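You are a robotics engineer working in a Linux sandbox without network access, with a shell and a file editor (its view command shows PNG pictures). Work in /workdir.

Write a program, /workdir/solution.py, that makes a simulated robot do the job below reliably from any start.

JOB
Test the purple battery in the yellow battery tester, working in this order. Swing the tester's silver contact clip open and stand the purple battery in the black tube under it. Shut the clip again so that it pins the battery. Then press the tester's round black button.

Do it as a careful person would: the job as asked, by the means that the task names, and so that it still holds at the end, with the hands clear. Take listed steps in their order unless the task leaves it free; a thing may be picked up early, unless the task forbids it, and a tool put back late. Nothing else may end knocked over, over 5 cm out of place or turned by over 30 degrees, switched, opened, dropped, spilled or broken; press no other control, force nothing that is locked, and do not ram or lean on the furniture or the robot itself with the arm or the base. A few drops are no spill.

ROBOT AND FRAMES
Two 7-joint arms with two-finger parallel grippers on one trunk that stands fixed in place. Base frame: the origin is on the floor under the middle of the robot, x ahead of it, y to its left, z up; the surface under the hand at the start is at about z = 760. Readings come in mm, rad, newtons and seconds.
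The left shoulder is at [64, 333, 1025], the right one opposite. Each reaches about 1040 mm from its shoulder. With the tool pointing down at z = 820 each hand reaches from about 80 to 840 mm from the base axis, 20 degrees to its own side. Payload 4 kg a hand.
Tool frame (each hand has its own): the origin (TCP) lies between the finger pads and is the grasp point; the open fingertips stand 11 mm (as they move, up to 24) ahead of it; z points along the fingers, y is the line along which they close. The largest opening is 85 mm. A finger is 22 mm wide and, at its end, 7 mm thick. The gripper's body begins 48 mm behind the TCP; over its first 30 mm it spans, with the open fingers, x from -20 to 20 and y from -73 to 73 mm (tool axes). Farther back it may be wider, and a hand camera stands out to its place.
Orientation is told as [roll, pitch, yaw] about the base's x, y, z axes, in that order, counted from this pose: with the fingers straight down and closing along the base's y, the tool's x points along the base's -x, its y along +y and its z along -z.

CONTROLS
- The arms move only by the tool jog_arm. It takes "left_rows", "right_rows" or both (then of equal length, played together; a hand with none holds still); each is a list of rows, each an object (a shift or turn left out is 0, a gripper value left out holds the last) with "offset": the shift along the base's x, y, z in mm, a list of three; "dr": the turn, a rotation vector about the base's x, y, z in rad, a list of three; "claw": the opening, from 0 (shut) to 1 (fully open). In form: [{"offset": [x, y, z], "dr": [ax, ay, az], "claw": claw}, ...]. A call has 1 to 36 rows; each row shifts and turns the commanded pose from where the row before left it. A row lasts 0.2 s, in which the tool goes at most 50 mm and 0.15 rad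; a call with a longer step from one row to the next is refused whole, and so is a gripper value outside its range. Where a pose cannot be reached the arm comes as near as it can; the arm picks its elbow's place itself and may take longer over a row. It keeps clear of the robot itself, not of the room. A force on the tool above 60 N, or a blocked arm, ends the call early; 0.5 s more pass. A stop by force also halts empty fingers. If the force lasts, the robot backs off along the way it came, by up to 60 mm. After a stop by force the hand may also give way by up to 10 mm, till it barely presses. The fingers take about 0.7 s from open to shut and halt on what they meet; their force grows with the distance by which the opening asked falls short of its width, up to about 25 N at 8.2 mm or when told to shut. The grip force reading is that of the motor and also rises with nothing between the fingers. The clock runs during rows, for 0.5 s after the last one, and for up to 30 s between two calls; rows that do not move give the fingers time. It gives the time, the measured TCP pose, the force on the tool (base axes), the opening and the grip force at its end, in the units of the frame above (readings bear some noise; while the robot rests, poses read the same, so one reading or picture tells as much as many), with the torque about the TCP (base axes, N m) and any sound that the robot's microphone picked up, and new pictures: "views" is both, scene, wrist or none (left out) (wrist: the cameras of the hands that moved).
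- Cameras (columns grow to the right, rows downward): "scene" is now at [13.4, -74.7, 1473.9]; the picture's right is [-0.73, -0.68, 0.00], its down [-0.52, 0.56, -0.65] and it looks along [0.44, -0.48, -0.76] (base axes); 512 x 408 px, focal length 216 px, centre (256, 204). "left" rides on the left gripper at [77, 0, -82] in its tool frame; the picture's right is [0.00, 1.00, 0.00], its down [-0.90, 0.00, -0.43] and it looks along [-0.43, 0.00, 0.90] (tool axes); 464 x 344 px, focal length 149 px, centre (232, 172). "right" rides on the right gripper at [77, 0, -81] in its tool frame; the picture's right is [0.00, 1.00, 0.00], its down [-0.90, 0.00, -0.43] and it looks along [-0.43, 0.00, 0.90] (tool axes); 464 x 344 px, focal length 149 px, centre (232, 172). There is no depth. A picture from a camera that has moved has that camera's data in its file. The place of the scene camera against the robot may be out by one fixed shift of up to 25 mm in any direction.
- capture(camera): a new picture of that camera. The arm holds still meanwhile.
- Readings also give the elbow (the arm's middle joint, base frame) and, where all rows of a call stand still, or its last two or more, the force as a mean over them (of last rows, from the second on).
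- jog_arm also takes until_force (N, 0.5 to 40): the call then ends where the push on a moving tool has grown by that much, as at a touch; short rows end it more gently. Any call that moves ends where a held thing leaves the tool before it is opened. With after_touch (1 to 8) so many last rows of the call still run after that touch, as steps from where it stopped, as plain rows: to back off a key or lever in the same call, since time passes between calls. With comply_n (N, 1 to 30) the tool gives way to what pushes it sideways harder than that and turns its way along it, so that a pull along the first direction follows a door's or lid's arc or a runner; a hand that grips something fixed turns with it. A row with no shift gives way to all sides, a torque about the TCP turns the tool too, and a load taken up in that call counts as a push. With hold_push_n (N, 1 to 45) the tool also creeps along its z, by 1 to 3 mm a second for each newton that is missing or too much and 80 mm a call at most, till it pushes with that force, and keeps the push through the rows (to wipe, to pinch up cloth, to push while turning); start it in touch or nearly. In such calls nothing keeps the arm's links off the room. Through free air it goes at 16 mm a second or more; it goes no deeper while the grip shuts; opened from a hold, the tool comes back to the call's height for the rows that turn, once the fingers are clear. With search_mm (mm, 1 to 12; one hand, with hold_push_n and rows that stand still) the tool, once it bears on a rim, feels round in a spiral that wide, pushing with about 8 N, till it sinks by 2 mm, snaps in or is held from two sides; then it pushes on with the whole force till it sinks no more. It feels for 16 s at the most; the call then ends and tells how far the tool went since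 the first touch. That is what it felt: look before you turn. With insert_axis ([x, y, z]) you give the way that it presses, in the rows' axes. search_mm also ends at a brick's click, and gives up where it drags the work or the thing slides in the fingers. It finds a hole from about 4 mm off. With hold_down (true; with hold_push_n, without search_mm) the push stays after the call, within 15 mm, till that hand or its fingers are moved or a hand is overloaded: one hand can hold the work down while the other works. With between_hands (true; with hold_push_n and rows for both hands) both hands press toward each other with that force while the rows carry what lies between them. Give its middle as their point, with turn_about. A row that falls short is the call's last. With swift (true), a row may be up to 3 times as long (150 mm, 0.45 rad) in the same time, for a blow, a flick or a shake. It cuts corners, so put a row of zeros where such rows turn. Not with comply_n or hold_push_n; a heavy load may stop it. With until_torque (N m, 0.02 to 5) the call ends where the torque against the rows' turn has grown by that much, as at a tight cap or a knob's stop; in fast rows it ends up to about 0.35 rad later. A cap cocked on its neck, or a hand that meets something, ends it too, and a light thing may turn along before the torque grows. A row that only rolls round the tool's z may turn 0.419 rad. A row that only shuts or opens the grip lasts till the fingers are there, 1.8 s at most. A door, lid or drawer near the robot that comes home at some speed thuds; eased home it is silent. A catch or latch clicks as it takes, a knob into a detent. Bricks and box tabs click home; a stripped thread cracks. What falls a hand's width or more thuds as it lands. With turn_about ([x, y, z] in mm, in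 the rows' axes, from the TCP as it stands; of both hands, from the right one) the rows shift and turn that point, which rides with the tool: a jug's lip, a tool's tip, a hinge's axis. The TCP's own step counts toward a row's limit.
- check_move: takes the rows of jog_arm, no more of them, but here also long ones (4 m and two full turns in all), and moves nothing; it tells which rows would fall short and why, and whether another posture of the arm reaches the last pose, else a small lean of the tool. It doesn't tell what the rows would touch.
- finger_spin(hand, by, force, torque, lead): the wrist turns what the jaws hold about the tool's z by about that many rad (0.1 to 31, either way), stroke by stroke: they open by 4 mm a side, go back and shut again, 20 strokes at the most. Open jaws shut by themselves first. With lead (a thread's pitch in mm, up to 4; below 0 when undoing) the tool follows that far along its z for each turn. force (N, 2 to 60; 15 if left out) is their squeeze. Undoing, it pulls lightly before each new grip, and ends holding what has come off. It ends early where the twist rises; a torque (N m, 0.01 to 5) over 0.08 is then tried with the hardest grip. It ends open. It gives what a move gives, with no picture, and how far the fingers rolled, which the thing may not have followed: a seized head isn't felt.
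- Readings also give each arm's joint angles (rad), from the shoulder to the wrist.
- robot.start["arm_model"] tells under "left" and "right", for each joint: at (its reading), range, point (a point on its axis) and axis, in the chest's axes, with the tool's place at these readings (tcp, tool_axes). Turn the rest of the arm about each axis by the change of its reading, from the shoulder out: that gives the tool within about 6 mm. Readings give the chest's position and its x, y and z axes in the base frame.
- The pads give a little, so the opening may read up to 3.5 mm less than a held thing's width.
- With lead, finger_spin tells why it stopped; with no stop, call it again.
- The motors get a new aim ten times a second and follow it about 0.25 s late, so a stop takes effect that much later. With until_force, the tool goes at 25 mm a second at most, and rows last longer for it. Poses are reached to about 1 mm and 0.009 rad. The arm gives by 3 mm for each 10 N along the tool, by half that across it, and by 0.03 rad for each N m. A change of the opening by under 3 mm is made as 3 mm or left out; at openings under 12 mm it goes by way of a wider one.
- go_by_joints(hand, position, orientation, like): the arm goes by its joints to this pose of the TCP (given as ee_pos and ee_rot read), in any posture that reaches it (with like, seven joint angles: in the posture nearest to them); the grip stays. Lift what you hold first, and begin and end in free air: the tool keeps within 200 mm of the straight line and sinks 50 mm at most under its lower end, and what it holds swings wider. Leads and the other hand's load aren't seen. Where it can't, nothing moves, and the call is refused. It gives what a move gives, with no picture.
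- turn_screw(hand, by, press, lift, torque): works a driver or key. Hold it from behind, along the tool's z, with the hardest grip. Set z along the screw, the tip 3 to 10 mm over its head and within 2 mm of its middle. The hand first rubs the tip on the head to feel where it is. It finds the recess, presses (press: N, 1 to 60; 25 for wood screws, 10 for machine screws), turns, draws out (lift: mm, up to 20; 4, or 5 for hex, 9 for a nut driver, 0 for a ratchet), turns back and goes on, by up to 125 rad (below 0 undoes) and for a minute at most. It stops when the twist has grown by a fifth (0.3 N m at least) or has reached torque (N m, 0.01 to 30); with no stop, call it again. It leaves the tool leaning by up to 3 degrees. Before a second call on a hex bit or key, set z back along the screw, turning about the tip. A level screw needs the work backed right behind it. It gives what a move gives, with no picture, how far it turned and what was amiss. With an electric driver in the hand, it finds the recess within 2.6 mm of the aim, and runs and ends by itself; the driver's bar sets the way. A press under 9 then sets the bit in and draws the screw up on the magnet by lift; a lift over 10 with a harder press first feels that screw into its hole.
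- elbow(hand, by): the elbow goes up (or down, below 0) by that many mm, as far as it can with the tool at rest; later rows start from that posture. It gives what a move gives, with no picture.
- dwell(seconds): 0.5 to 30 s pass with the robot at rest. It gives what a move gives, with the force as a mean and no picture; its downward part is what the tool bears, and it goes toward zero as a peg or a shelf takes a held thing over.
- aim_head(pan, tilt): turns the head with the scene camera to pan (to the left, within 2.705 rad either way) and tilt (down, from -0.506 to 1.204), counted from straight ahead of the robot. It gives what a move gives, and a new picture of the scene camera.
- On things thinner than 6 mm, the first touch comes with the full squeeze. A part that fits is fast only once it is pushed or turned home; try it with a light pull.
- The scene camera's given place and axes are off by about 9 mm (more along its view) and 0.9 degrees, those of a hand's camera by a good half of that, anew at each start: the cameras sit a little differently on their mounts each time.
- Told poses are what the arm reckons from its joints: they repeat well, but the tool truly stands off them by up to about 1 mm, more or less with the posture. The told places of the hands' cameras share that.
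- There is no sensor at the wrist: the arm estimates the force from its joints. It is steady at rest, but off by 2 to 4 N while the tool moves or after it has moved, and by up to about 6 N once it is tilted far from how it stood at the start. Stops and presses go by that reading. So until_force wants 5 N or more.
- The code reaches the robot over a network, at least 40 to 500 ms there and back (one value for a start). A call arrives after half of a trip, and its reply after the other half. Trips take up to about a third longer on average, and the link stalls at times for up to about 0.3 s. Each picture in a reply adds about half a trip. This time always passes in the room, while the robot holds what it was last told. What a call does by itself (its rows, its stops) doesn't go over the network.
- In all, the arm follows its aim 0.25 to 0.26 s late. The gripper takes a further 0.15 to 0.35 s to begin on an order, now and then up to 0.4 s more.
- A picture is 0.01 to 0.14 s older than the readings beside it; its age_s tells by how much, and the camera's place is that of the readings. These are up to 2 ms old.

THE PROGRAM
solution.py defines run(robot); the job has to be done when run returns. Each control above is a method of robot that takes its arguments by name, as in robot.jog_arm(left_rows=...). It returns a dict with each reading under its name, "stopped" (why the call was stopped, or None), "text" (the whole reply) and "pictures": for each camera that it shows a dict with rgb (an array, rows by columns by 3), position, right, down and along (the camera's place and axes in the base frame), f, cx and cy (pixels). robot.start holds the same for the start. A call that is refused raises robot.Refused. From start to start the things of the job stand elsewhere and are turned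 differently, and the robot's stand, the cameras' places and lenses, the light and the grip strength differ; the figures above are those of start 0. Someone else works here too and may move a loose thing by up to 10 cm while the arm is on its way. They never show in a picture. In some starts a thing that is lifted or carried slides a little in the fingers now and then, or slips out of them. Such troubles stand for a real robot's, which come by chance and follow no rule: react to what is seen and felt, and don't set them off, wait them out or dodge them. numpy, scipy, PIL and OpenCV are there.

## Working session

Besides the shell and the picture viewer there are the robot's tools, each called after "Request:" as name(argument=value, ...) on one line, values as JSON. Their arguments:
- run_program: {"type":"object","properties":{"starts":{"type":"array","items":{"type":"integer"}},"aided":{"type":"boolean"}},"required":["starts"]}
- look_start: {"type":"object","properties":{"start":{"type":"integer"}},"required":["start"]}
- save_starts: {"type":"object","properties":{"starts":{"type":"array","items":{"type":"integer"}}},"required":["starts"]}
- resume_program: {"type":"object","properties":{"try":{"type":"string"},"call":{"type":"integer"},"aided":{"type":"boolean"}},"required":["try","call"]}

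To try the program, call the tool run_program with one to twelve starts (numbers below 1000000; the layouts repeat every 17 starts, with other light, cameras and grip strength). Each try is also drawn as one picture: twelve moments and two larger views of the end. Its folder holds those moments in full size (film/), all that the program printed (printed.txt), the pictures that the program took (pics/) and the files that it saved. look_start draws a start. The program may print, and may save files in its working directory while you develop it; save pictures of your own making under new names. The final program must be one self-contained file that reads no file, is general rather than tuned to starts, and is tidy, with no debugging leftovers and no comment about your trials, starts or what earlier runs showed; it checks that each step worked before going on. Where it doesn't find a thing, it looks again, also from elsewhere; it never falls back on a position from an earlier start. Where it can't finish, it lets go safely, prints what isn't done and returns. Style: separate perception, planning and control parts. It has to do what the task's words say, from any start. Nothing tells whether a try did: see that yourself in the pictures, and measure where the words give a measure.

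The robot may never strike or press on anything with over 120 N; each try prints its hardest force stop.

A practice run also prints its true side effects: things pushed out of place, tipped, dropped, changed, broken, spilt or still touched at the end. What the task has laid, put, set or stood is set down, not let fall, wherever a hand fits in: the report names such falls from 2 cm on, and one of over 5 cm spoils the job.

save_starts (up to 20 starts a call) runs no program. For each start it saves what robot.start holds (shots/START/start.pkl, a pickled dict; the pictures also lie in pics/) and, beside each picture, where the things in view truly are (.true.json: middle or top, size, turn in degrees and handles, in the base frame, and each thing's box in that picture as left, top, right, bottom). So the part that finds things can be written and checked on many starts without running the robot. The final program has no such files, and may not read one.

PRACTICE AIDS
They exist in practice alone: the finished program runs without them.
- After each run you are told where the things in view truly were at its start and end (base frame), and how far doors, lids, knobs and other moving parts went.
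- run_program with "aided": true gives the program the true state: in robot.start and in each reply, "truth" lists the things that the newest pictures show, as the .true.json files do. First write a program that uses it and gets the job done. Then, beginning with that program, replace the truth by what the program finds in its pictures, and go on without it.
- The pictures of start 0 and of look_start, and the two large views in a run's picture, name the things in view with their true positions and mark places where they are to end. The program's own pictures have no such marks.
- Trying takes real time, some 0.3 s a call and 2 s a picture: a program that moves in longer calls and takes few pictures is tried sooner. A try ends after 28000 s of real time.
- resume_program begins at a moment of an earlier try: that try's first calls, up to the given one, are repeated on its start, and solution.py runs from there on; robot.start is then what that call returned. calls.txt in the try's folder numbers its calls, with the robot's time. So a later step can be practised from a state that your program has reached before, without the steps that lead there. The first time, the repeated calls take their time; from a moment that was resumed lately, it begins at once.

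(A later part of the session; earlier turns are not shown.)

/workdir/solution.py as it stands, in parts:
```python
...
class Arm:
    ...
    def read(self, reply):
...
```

Request:
run_program(starts=[777003,777004,777005,777006,777007,777008,777009])

```text
start 777003: the program ran to its end; ended at 130 s after 97 calls; force stops 0; side effects: none; picture: runs/027_start777003/film.png
truly, at the start (base frame, mm): tester contact clip middle [448.0, -584.0, 840.0], turned to -0.0 degrees (shut 0.0, open 100.0); rechargeable battery middle [415.0, -394.0, 785.0], turned -111.0 degrees; tester well top [449.0, -583.0, 790.0], turned -45.0 degrees; test button middle [483.0, -627.0, 791.0], slid to -0.0 (shut 0.0, open 2.0); battery tester middle [462.0, -613.0, 799.0], turned -45.0 degrees; play button middle [548.0, -760.0, 803.0], slid to -0.0 (shut 0.0, open 2.0); rechargeable battery middle [278.0, -627.0, 785.0], turned -45.0 degrees; erase button middle [521.0, -787.0, 803.0], slid to -0.0 (shut 0.0, open 2.0); answering machine middle [580.0, -763.0, 781.0], turned -135.0 degrees; stapler arm middle [242.0, -778.0, 801.0], turned to -0.0 degrees (shut 0.0, open 9.0); coins drawer middle [681.0, -892.0, 1099.0], slid to 0.0 (shut 0.0, open 125.0); stapler middle [241.0, -778.0, 776.0], turned -25.0 degrees; fuses drawer middle [775.0, -798.0, 1099.0], slid to 0.0 (shut 0.0, open 125.0); blunt pencil middle [654.0, -443.0, 764.0], turned -135.0 degrees; blunt pencil middle [667.0, -456.0, 764.0], turned -135.0 degrees; blunt pencil middle [680.0, -469.0, 764.0], turned -135.0 degrees
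truly, at the end (base frame, mm): tester contact clip middle [449.0, -583.0, 841.0], turned to 3.8 degrees (shut 0.0, open 100.0); rechargeable battery middle [450.0, -582.0, 815.0], turned -109.0 degrees; tester well top [450.0, -582.0, 790.0], turned -43.0 degrees; test button middle [485.0, -625.0, 791.0], slid to -0.0 (shut 0.0, open 2.0); battery tester middle [464.0, -611.0, 799.0], turned -43.0 degrees; play button middle [548.0, -760.0, 803.0], slid to -0.0 (shut 0.0, open 2.0); erase button middle [521.0, -787.0, 803.0], slid to -0.0 (shut 0.0, open 2.0); rechargeable battery middle [278.0, -627.0, 785.0], turned -45.0 degrees; answering machine middle [580.0, -763.0, 781.0], turned -135.0 degrees; coins drawer middle [681.0, -892.0, 1099.0], slid to 0.0 (shut 0.0, open 125.0); fuses drawer middle [775.0, -798.0, 1099.0], slid to 0.0 (shut 0.0, open 125.0); blunt pencil middle [654.0, -443.0, 764.0], turned -135.0 degrees; blunt pencil middle [667.0, -456.0, 764.0], turned -135.0 degrees; blunt pencil middle [680.0, -469.0, 764.0], turned -135.0 degrees; blunt pencil middle [692.0, -481.0, 764.0], turned -135.0 degrees; buttons drawer middle [587.0, -986.0, 1099.0], slid to 0.0 (shut 0.0, open 125.0)
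truly, parts that move: tester contact clip turns from 0 (shut) to 100 (open) degrees: -0 at the start, -0 to 100 on the way, 3.8 at the end; test button slides from 0 (shut) to 2 (open) mm: -0 at the start, -0 to 2.5 on the way, -0 at the end; play button slides from 0 (shut) to 2 (open) mm: -0 at the start, -0 to -0 on the way, -0 at the end; erase button slides from 0 (shut) to 2 (open) mm: -0 at the start, -0 to -0 on the way, -0 at the end; stapler arm turns from 0 (shut) to 9 (open) degrees: -0 at the start, -0 to -0 on the way, -0 at the end; coins drawer slides from 0 (shut) to 125 (open) mm: 0 at the start, 0 to 0 on the way, 0 at the end; fuses drawer slides from 0 (shut) to 125 (open) mm: 0 at the start, 0 to 0 on the way, 0 at the end; shavings drawer slides from 0 (shut) to 50 (open) mm: 0 at the start, 0 to 0 on the way, 0 at the end
Next: open the clip.
Next: stand the battery in the tube.
Next: shut the clip.
Next: press the button.
Done: the battery is pinned and tested.

start 777004: the program ran to its end; ended at 126 s after 97 calls; force stops 0; side effects: none; picture: runs/027_start777004/film.png
truly, at the start (base frame, mm): tester contact clip middle [487.0, -475.0, 840.0], turned to -0.0 degrees (shut 0.0, open 100.0); rechargeable battery middle [535.0, -325.0, 785.0], turned 63.0 degrees; tester well top [488.0, -474.0, 790.0], turned -45.0 degrees; test button middle [522.0, -518.0, 791.0], slid to -0.0 (shut 0.0, open 2.0); rechargeable battery middle [317.0, -518.0, 785.0], turned -45.0 degrees; battery tester middle [501.0, -503.0, 799.0], turned -45.0 degrees; play button middle [513.0, -725.0, 803.0], slid to -0.0 (shut 0.0, open 2.0); erase button middle [486.0, -752.0, 803.0], slid to -0.0 (shut 0.0, open 2.0); coins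 drawer middle [646.0, -857.0, 1099.0], slid to 0.0 (shut 0.0, open 125.0); answering machine middle [544.0, -728.0, 781.0], turned -135.0 degrees; stapler arm middle [206.0, -743.0, 801.0], turned to -0.0 degrees (shut 0.0, open 9.0); fuses drawer middle [740.0, -763.0, 1099.0], slid to 0.0 (shut 0.0, open 125.0); stapler middle [205.0, -742.0, 776.0], turned -25.0 degrees; blunt pencil middle [619.0, -408.0, 764.0], turned -135.0 degrees; blunt pencil middle [631.0, -421.0, 764.0], turned -135.0 degrees; blunt pencil middle [644.0, -433.0, 764.0], turned -135.0 degrees
truly, at the end (base frame, mm): tester contact clip middle [487.0, -475.0, 841.0], turned to 3.9 degrees (shut 0.0, open 100.0); rechargeable battery middle [488.0, -474.0, 815.0], turned 63.0 degrees; tester well top [488.0, -474.0, 790.0], turned -44.0 degrees; test button middle [522.0, -517.0, 791.0], slid to -0.0 (shut 0.0, open 2.0); battery tester middle [501.0, -504.0, 799.0], turned -44.0 degrees; rechargeable battery middle [317.0, -518.0, 785.0], turned -45.0 degrees; play button middle [513.0, -725.0, 803.0], slid to -0.0 (shut 0.0, open 2.0); blunt pencil middle [619.0, -408.0, 764.0], turned -135.0 degrees; blunt pencil middle [631.0, -421.0, 764.0], turned -135.0 degrees; blunt pencil middle [644.0, -433.0, 764.0], turned -135.0 degrees; answering machine middle [544.0, -728.0, 781.0], turned -135.0 degrees; blunt pencil middle [657.0, -446.0, 764.0], turned -135.0 degrees; fuses drawer middle [740.0, -763.0, 1099.0], slid to 0.0 (shut 0.0, open 125.0); coins drawer middle [646.0, -857.0, 1099.0], slid to 0.0 (shut 0.0, open 125.0); keys drawer middle [834.0, -669.0, 1099.0], slid to 0.0 (shut 0.0, open 125.0); electric pencil sharpener middle [813.0, -460.0, 810.0], turned -135.0 degrees
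truly, parts that move: tester contact clip turns from 0 (shut) to 100 (open) degrees: -0 at the start, -0 to 100 on the way, 3.9 at the end; test button slides from 0 (shut) to 2 (open) mm: -0 at the start, -0 to 2.5 on the way, -0 at the end; play button slides from 0 (shut) to 2 (open) mm: -0 at the start, -0 to -0 on the way, -0 at the end; erase button slides from 0 (shut) to 2 (open) mm: -0 at the start, -0 to -0 on the way, -0 at the end; coins drawer slides from 0 (shut) to 125 (open) mm: 0 at the start, 0 to 0 on the way, 0 at the end; stapler arm turns from 0 (shut) to 9 (open) degrees: -0 at the start, -0 to -0 on the way, -0 at the end; fuses drawer slides from 0 (shut) to 125 (open) mm: 0 at the start, 0 to 0 on the way, 0 at the end; shavings drawer slides from 0 (shut) to 50 (open) mm: 0 at the start, 0 to 0 on the way, 0 at the end
Next: open the clip.
Next: stand the battery in the tube.
Next: shut the clip.
Next: press the button.
Done: the battery is pinned and tested.

start 777005: the program ran to its end; ended at 129 s after 97 calls; force stops 0; side effects: none; picture: runs/027_start777005/film.png
truly, at the start (base frame, mm): tester contact clip middle [509.0, -523.0, 840.0], turned to -0.0 degrees (shut 0.0, open 100.0); rechargeable battery middle [449.0, -577.0, 785.0], turned 139.0 degrees; tester well top [510.0, -522.0, 790.0], turned -45.0 degrees; test button middle [544.0, -566.0, 791.0], slid to -0.0 (shut 0.0, open 2.0); rechargeable battery middle [339.0, -566.0, 785.0], turned -45.0 degrees; battery tester middle [523.0, -552.0, 799.0], turned -45.0 degrees; blunt pencil middle [654.0, -443.0, 764.0], turned -135.0 degrees; blunt pencil middle [667.0, -456.0, 764.0], turned -135.0 degrees; blunt pencil middle [680.0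, -469.0, 764.0], turned -135.0 degrees; rechargeable battery middle [767.0, -279.0, 785.0], turned -45.0 degrees; rechargeable battery middle [799.0, -247.0, 785.0], turned -45.0 degrees; blunt pencil middle [692.0, -481.0, 764.0], turned -135.0 degrees; play button middle [548.0, -760.0, 803.0], slid to -0.0 (shut 0.0, open 2.0); erase button middle [521.0, -787.0, 803.0], slid to -0.0 (shut 0.0, open 2.0); stapler arm middle [242.0, -778.0, 801.0], turned to -0.0 degrees (shut 0.0, open 9.0)
truly, at the end (base frame, mm): tester contact clip middle [508.0, -524.0, 841.0], turned to 3.8 degrees (shut 0.0, open 100.0); rechargeable battery middle [509.0, -523.0, 815.0], turned 144.0 degrees; tester well top [509.0, -522.0, 790.0], turned -43.0 degrees; test button middle [544.0, -565.0, 791.0], slid to -0.0 (shut 0.0, open 2.0); battery tester middle [522.0, -552.0, 799.0], turned -43.0 degrees; rechargeable battery middle [339.0, -566.0, 785.0], turned -45.0 degrees; play button middle [548.0, -760.0, 803.0], slid to -0.0 (shut 0.0, open 2.0); erase button middle [521.0, -787.0, 803.0], slid to -0.0 (shut 0.0, open 2.0); answering machine middle [580.0, -763.0, 781.0], turned -135.0 degrees; blunt pencil middle [654.0, -443.0, 764.0], turned -135.0 degrees; blunt pencil middle [667.0, -456.0, 764.0], turned -135.0 degrees; blunt pencil middle [680.0, -469.0, 764.0], turned -135.0 degrees; blunt pencil middle [692.0, -481.0, 764.0], turned -135.0 degrees; fuses drawer middle [775.0, -798.0, 1099.0], slid to 0.0 (shut 0.0, open 125.0); coins drawer middle [681.0, -892.0, 1099.0], slid to 0.0 (shut 0.0, open 125.0); keys drawer middle [869.0, -704.0, 1099.0], slid to 0.0 (shut 0.0, open 125.0)
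truly, parts that move: tester contact clip turns from 0 (shut) to 100 (open) degrees: -0 at the start, -0 to 100 on the way, 3.8 at the end; test button slides from 0 (shut) to 2 (open) mm: -0 at the start, -0 to 2.5 on the way, -0 at the end; play button slides from 0 (shut) to 2 (open) mm: -0 at the start, -0 to -0 on the way, -0 at the end; erase button slides from 0 (shut) to 2 (open) mm: -0 at the start, -0 to -0 on the way, -0 at the end; stapler arm turns from 0 (shut) to 9 (open) degrees: -0 at the start, -0 to -0 on the way, -0 at the end; shavings drawer slides from 0 (shut) to 50 (open) mm: 0 at the start, 0 to 0 on the way, 0 at the end; fuses drawer slides from 0 (shut) to 125 (open) mm: 0 at the start, 0 to 0 on the way, 0 at the end; coins drawer slides from 0 (shut) to 125 (open) mm: 0 at the start, 0 to 0 on the way, 0 at the end
Next: open the clip.
Next: stand the battery in the tube.
Next: shut the clip.
Next: press the button.
Done: the battery is pinned and tested.

start 777006: the program ran to its end; ended at 134 s after 97 calls; force stops 0; side effects: none; picture: runs/027_start777006/film.png
truly, at the start (base frame, mm): tester contact clip middle [421.0, -490.0, 840.0], turned to -0.0 degrees (shut 0.0, open 100.0); rechargeable battery middle [509.0, -419.0, 785.0], turned 158.0 degrees; tester well top [422.0, -489.0, 790.0], turned -45.0 degrees; test button middle [456.0, -533.0, 791.0], slid to -0.0 (shut 0.0, open 2.0); battery tester middle [434.0, -519.0, 799.0], turned -45.0 degrees; rechargeable battery middle [251.0, -533.0, 785.0], turned -45.0 degrees; play button middle [548.0, -760.0, 803.0], slid to -0.0 (shut 0.0, open 2.0); stapler arm middle [242.0, -778.0, 801.0], turned to -0.0 degrees (shut 0.0, open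 9.0); erase button middle [521.0, -787.0, 803.0], slid to -0.0 (shut 0.0, open 2.0); blunt pencil middle [654.0, -443.0, 764.0], turned -135.0 degrees; stapler middle [241.0, -778.0, 776.0], turned -25.0 degrees; blunt pencil middle [667.0, -456.0, 764.0], turned -135.0 degrees; answering machine middle [580.0, -763.0, 781.0], turned -135.0 degrees; blunt pencil middle [680.0, -469.0, 764.0], turned -135.0 degrees; blunt pencil middle [692.0, -481.0, 764.0], turned -135.0 degrees
truly, at the end (base frame, mm): tester contact clip middle [419.0, -492.0, 841.0], turned to 3.8 degrees (shut 0.0, open 100.0); rechargeable battery middle [420.0, -491.0, 815.0], turned 90.0 degrees; tester well top [420.0, -491.0, 790.0], turned -45.0 degrees; test button middle [454.0, -535.0, 791.0], slid to -0.0 (shut 0.0, open 2.0); battery tester middle [433.0, -521.0, 799.0], turned -45.0 degrees; rechargeable battery middle [251.0, -533.0, 785.0], turned -45.0 degrees; play button middle [548.0, -760.0, 803.0], slid to -0.0 (shut 0.0, open 2.0); erase button middle [521.0, -787.0, 803.0], slid to -0.0 (shut 0.0, open 2.0); blunt pencil middle [654.0, -443.0, 764.0], turned -135.0 degrees; answering machine middle [580.0, -763.0, 781.0], turned -135.0 degrees; blunt pencil middle [667.0, -456.0, 764.0], turned -135.0 degrees; blunt pencil middle [680.0, -469.0, 764.0], turned -135.0 degrees; stapler middle [241.0, -778.0, 776.0], turned -25.0 degrees; blunt pencil middle [692.0, -481.0, 764.0], turned -135.0 degrees
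truly, parts that move: tester contact clip turns from 0 (shut) to 100 (open) degrees: -0 at the start, -0 to 100 on the way, 3.8 at the end; test button slides from 0 (shut) to 2 (open) mm: -0 at the start, -0 to 2.5 on the way, -0 at the end; play button slides from 0 (shut) to 2 (open) mm: -0 at the start, -0 to -0 on the way, -0 at the end; stapler arm turns from 0 (shut) to 9 (open) degrees: -0 at the start, -0 to -0 on the way, -0 at the end; erase button slides from 0 (shut) to 2 (open) mm: -0 at the start, -0 to -0 on the way, -0 at the end; shavings drawer slides from 0 (shut) to 50 (open) mm: 0 at the start, 0 to 0 on the way, 0 at the end; fuses drawer slides from 0 (shut) to 125 (open) mm: 0 at the start, 0 to 0 on the way, 0 at the end
Next: open the clip.
Next: stand the battery in the tube.
Next: shut the clip.
Next: press the button.
Done: the battery is pinned and tested.

start 777007: the program ran to its end; ended at 143 s after 97 calls; force stops 0; side effects: none; picture: runs/027_start777007/film.png
truly, at the start (base frame, mm): tester contact clip middle [348.0, -489.0, 840.0], turned to -0.0 degrees (shut 0.0, open 100.0); rechargeable battery middle [317.0, -436.0, 785.0], turned -64.0 degrees; tester well top [349.0, -488.0, 790.0], turned -45.0 degrees; test button middle [383.0, -532.0, 791.0], slid to -0.0 (shut 0.0, open 2.0); battery tester middle [362.0, -518.0, 799.0], turned -45.0 degrees; blunt pencil middle [583.0, -443.0, 764.0], turned -135.0 degrees; blunt pencil middle [596.0, -456.0, 764.0], turned -135.0 degrees; play button middle [477.0, -760.0, 803.0], slid to -0.0 (shut 0.0, open 2.0); fuses drawer middle [704.0, -798.0, 1099.0], slid to 0.0 (shut 0.0, open 125.0); blunt pencil middle [609.0, -469.0, 764.0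], turned -135.0 degrees; blunt pencil middle [622.0, -482.0, 764.0], turned -135.0 degrees; erase button middle [450.0, -787.0, 803.0], slid to -0.0 (shut 0.0, open 2.0); rechargeable battery middle [178.0, -532.0, 785.0], turned -45.0 degrees; rechargeable battery middle [728.0, -247.0, 785.0], turned -45.0 degrees; rechargeable battery middle [697.0, -279.0, 785.0], turned -45.0 degrees; coins drawer middle [610.0, -892.0, 1099.0], slid to 0.0 (shut 0.0, open 125.0)
truly, at the end (base frame, mm): tester contact clip middle [348.0, -488.0, 841.0], turned to 3.8 degrees (shut 0.0, open 100.0); rechargeable battery middle [349.0, -486.0, 815.0], turned -135.0 degrees; tester well top [349.0, -487.0, 790.0], turned -44.0 degrees; test button middle [383.0, -530.0, 791.0], slid to -0.0 (shut 0.0, open 2.0); battery tester middle [362.0, -516.0, 799.0], turned -44.0 degrees; rechargeable battery middle [178.0, -532.0, 785.0], turned -45.0 degrees; play button middle [477.0, -760.0, 803.0], slid to -0.0 (shut 0.0, open 2.0); erase button middle [450.0, -787.0, 803.0], slid to -0.0 (shut 0.0, open 2.0); blunt pencil middle [583.0, -443.0, 764.0], turned -135.0 degrees; answering machine middle [509.0, -764.0, 781.0], turned -135.0 degrees; blunt pencil middle [596.0, -456.0, 764.0], turned -135.0 degrees; blunt pencil middle [609.0, -469.0, 764.0], turned -135.0 degrees; blunt pencil middle [622.0, -482.0, 764.0], turned -135.0 degrees; rechargeable battery middle [728.0, -247.0, 785.0], turned -45.0 degrees; rechargeable battery middle [697.0, -279.0, 785.0], turned -45.0 degrees
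truly, parts that move: tester contact clip turns from 0 (shut) to 100 (open) degrees: -0 at the start, -0 to 100 on the way, 3.8 at the end; test button slides from 0 (shut) to 2 (open) mm: -0 at the start, -0 to 2.5 on the way, -0 at the end; play button slides from 0 (shut) to 2 (open) mm: -0 at the start, -0 to -0 on the way, -0 at the end; fuses drawer slides from 0 (shut) to 125 (open) mm: 0 at the start, 0 to 0 on the way, 0 at the end; erase button slides from 0 (shut) to 2 (open) mm: -0 at the start, -0 to -0 on the way, -0 at the end; coins drawer slides from 0 (shut) to 125 (open) mm: 0 at the start, 0 to 0 on the way, 0 at the end; stapler arm turns from 0 (shut) to 9 (open) degrees: -0 at the start, -0 to -0 on the way, -0 at the end; shavings drawer slides from 0 (shut) to 50 (open) mm: 0 at the start, 0 to 0 on the way, 0 at the end
Next: open the clip.
Next: stand the battery in the tube.
Next: shut the clip.
Next: press the button.
Done: the battery is pinned and tested.

start 777008: the program ran to its end; ended at 146 s after 97 calls; force stops 0; side effects: none; picture: runs/027_start777008/film.png
truly, at the start (base frame, mm): tester contact clip middle [506.0, -526.0, 840.0], turned to -0.0 degrees (shut 0.0, open 100.0); rechargeable battery middle [496.0, -314.0, 785.0], turned -76.0 degrees; tester well top [507.0, -525.0, 790.0], turned -45.0 degrees; test button middle [541.0, -569.0, 791.0], slid to -0.0 (shut 0.0, open 2.0); battery tester middle [520.0, -555.0, 799.0], turned -45.0 degrees; rechargeable battery middle [336.0, -569.0, 785.0], turned -45.0 degrees; play button middle [548.0, -760.0, 803.0], slid to -0.0 (shut 0.0, open 2.0); erase button middle [521.0, -787.0, 803.0], slid to -0.0 (shut 0.0, open 2.0); answering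 machine middle [580.0, -764.0, 781.0], turned -135.0 degrees; coins drawer middle [681.0, -892.0, 1099.0], slid to 0.0 (shut 0.0, open 125.0); fuses drawer middle [775.0, -798.0, 1099.0], slid to 0.0 (shut 0.0, open 125.0); blunt pencil middle [654.0, -443.0, 764.0], turned -135.0 degrees; blunt pencil middle [667.0, -456.0, 764.0], turned -135.0 degrees; stapler arm middle [242.0, -778.0, 801.0], turned to -0.0 degrees (shut 0.0, open 9.0); blunt pencil middle [680.0, -469.0, 764.0], turned -135.0 degrees; blunt pencil middle [692.0, -482.0, 764.0], turned -135.0 degrees
truly, at the end (base frame, mm): tester contact clip middle [507.0, -525.0, 841.0], turned to 3.8 degrees (shut 0.0, open 100.0); rechargeable battery middle [508.0, -524.0, 815.0], turned -76.0 degrees; tester well top [508.0, -524.0, 790.0], turned -44.0 degrees; test button middle [542.0, -567.0, 791.0], slid to -0.0 (shut 0.0, open 2.0); battery tester middle [521.0, -554.0, 799.0], turned -44.0 degrees; rechargeable battery middle [336.0, -569.0, 785.0], turned -45.0 degrees; play button middle [548.0, -760.0, 803.0], slid to -0.0 (shut 0.0, open 2.0); erase button middle [521.0, -787.0, 803.0], slid to -0.0 (shut 0.0, open 2.0); answering machine middle [580.0, -764.0, 781.0], turned -135.0 degrees; blunt pencil middle [654.0, -443.0, 764.0], turned -135.0 degrees; blunt pencil middle [667.0, -456.0, 764.0], turned -135.0 degrees; blunt pencil middle [680.0, -469.0, 764.0], turned -135.0 degrees; blunt pencil middle [692.0, -482.0, 764.0], turned -135.0 degrees; fuses drawer middle [775.0, -798.0, 1099.0], slid to 0.0 (shut 0.0, open 125.0); coins drawer middle [681.0, -892.0, 1099.0], slid to 0.0 (shut 0.0, open 125.0); stapler arm middle [242.0, -778.0, 801.0], turned to -0.0 degrees (shut 0.0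, open 9.0)
truly, parts that move: tester contact clip turns from 0 (shut) to 100 (open) degrees: -0 at the start, -0 to 100 on the way, 3.8 at the end; test button slides from 0 (shut) to 2 (open) mm: -0 at the start, -0 to 2.5 on the way, -0 at the end; play button slides from 0 (shut) to 2 (open) mm: -0 at the start, -0 to -0 on the way, -0 at the end; erase button slides from 0 (shut) to 2 (open) mm: -0 at the start, -0 to -0 on the way, -0 at the end; coins drawer slides from 0 (shut) to 125 (open) mm: 0 at the start, 0 to 0 on the way, 0 at the end; fuses drawer slides from 0 (shut) to 125 (open) mm: 0 at the start, 0 to 0 on the way, 0 at the end; stapler arm turns from 0 (shut) to 9 (open) degrees: -0 at the start, -0 to -0 on the way, -0 at the end; shavings drawer slides from 0 (shut) to 50 (open) mm: 0 at the start, 0 to 0 on the way, 0 at the end
Next: open the clip.
Next: stand the battery in the tube.
Next: shut the clip.
Next: press the button.
Done: the battery is pinned and tested.

start 777009: the program ran to its end; ended at 154 s after 97 calls; force stops 0; side effects: none; picture: runs/027_start777009/film.png
truly, at the start (base frame, mm): tester contact clip middle [387.0, -574.0, 840.0], turned to -0.0 degrees (shut 0.0, open 100.0); rechargeable battery middle [255.0, -501.0, 785.0], turned -171.0 degrees; tester well top [388.0, -573.0, 790.0], turned -45.0 degrees; test button middle [422.0, -617.0, 791.0], slid to -0.0 (shut 0.0, open 2.0); battery tester middle [401.0, -603.0, 799.0], turned -45.0 degrees; play button middle [477.0, -760.0, 803.0], slid to -0.0 (shut 0.0, open 2.0); fuses drawer middle [704.0, -798.0, 1099.0], slid to 0.0 (shut 0.0, open 125.0); erase button middle [450.0, -787.0, 803.0], slid to -0.0 (shut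 0.0, open 2.0); answering machine middle [509.0, -764.0, 781.0], turned -135.0 degrees; coins drawer middle [610.0, -892.0, 1099.0], slid to 0.0 (shut 0.0, open 125.0); rechargeable battery middle [697.0, -279.0, 785.0], turned -45.0 degrees; rechargeable battery middle [728.0, -247.0, 785.0], turned -45.0 degrees; keys drawer middle [798.0, -704.0, 1099.0], slid to 0.0 (shut 0.0, open 125.0); blunt pencil middle [596.0, -456.0, 764.0], turned -135.0 degrees; blunt pencil middle [609.0, -469.0, 764.0], turned -135.0 degrees; blunt pencil middle [583.0, -443.0, 764.0], turned -135.0 degrees
truly, at the end (base frame, mm): tester contact clip middle [388.0, -574.0, 841.0], turned to 3.8 degrees (shut 0.0, open 100.0); rechargeable battery middle [390.0, -573.0, 815.0], turned -170.0 degrees; tester well top [389.0, -573.0, 790.0], turned -42.0 degrees; test button middle [425.0, -615.0, 791.0], slid to -0.0 (shut 0.0, open 2.0); battery tester middle [403.0, -602.0, 799.0], turned -42.0 degrees; play button middle [477.0, -760.0, 803.0], slid to -0.0 (shut 0.0, open 2.0); erase button middle [450.0, -787.0, 803.0], slid to -0.0 (shut 0.0, open 2.0); rechargeable battery middle [217.0, -617.0, 785.0], turned -45.0 degrees; answering machine middle [509.0, -764.0, 781.0], turned -135.0 degrees; rechargeable battery middle [697.0, -279.0, 785.0], turned -45.0 degrees; rechargeable battery middle [728.0, -247.0, 785.0], turned -45.0 degrees; coins drawer middle [610.0, -892.0, 1099.0], slid to 0.0 (shut 0.0, open 125.0); blunt pencil middle [583.0, -443.0, 764.0], turned -135.0 degrees; blunt pencil middle [596.0, -456.0, 764.0], turned -135.0 degrees; blunt pencil middle [609.0, -469.0, 764.0], turned -135.0 degrees; fuses drawer middle [704.0, -798.0, 1099.0], slid to 0.0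 (shut 0.0, open 125.0)
truly, parts that move: tester contact clip turns from 0 (shut) to 100 (open) degrees: -0 at the start, -0 to 100 on the way, 3.8 at the end; test button slides from 0 (shut) to 2 (open) mm: -0 at the start, -0 to 2.5 on the way, -0 at the end; play button slides from 0 (shut) to 2 (open) mm: -0 at the start, -0 to -0 on the way, -0 at the end; fuses drawer slides from 0 (shut) to 125 (open) mm: 0 at the start, 0 to 0 on the way, 0 at the end; erase button slides from 0 (shut) to 2 (open) mm: -0 at the start, -0 to -0 on the way, -0 at the end; coins drawer slides from 0 (shut) to 125 (open) mm: 0 at the start, 0 to 0 on the way, 0 at the end; keys drawer slides from 0 (shut) to 125 (open) mm: 0 at the start, 0 to 0 on the way, 0 at the end; stapler arm turns from 0 (shut) to 9 (open) degrees: -0 at the start, -0 to -0 on the way, -0 at the end
Next: open the clip.
Next: stand the battery in the tube.
Next: shut the clip.
Next: press the button.
Done: the battery is pinned and tested.
```

View /workdir/runs/026_start41017/film.png

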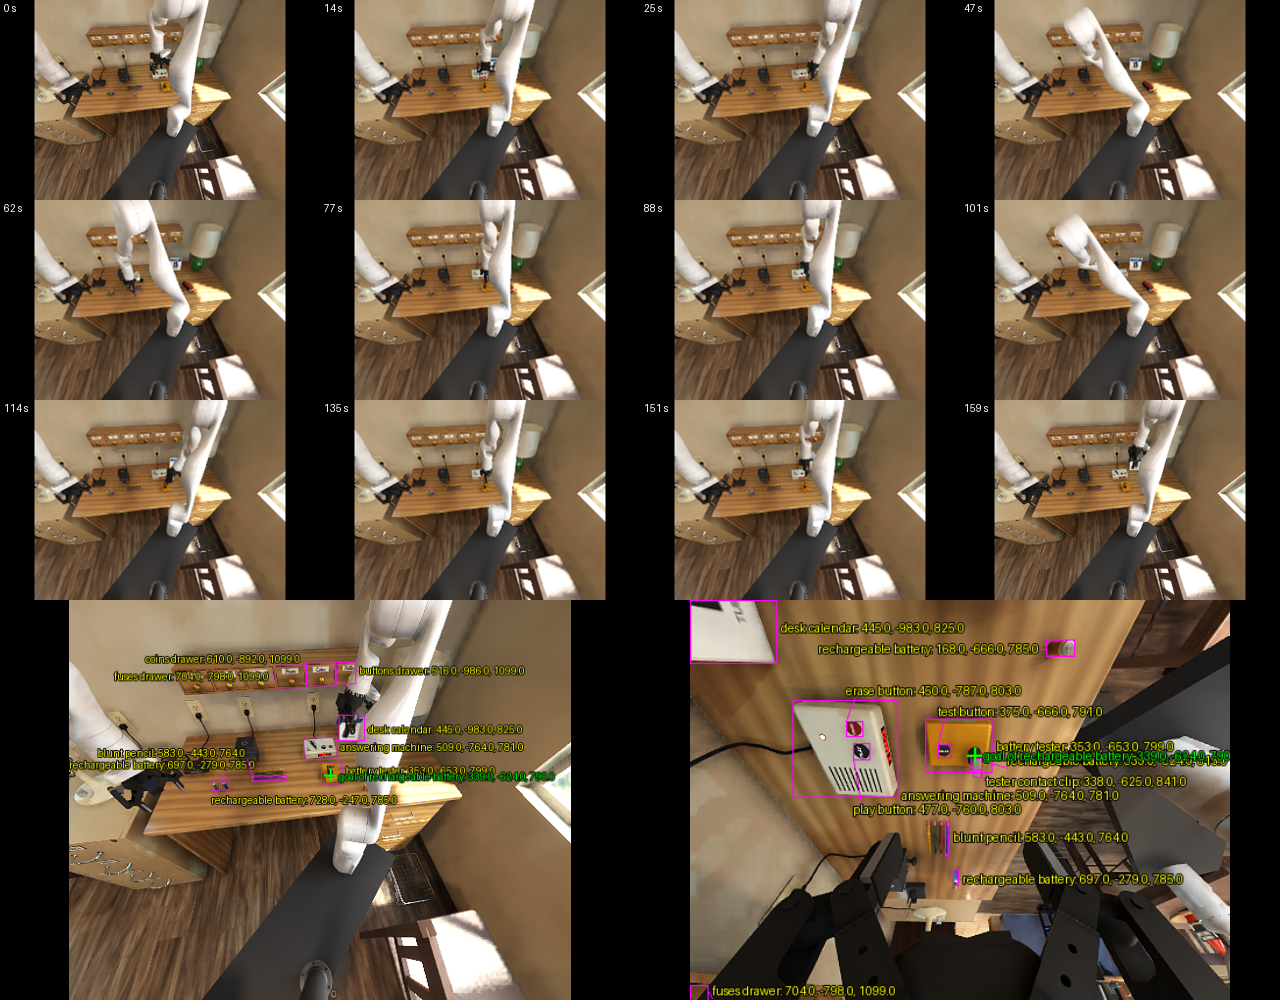

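```bash
cd /workdir && ls -l solution.py && wc -l solution.py && python3 -c "import ast;ast.parse(open('solution.py').read());print('parses')" && grep -nE "^(import|from) " solution.py; echo '--- file/truth use:'; grep -nE "\bopen\(|pickle|imread|imwrite|np\.(load|save)|truth" solution.py || echo none
```

```text
-rw-r--r-- 1 agent agent 50646 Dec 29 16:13 solution.py
1179 solution.py
parses
8:import math
9:from contextlib import suppress
10:from dataclasses import dataclass
11:from itertools import cycle, product
13:import cv2
14:import numpy as np
15:from scipy.ndimage import map_coordinates
16:from scipy.spatial import ConvexHull
17:from scipy.spatial.transform import Rotation
--- file/truth use:
none
```

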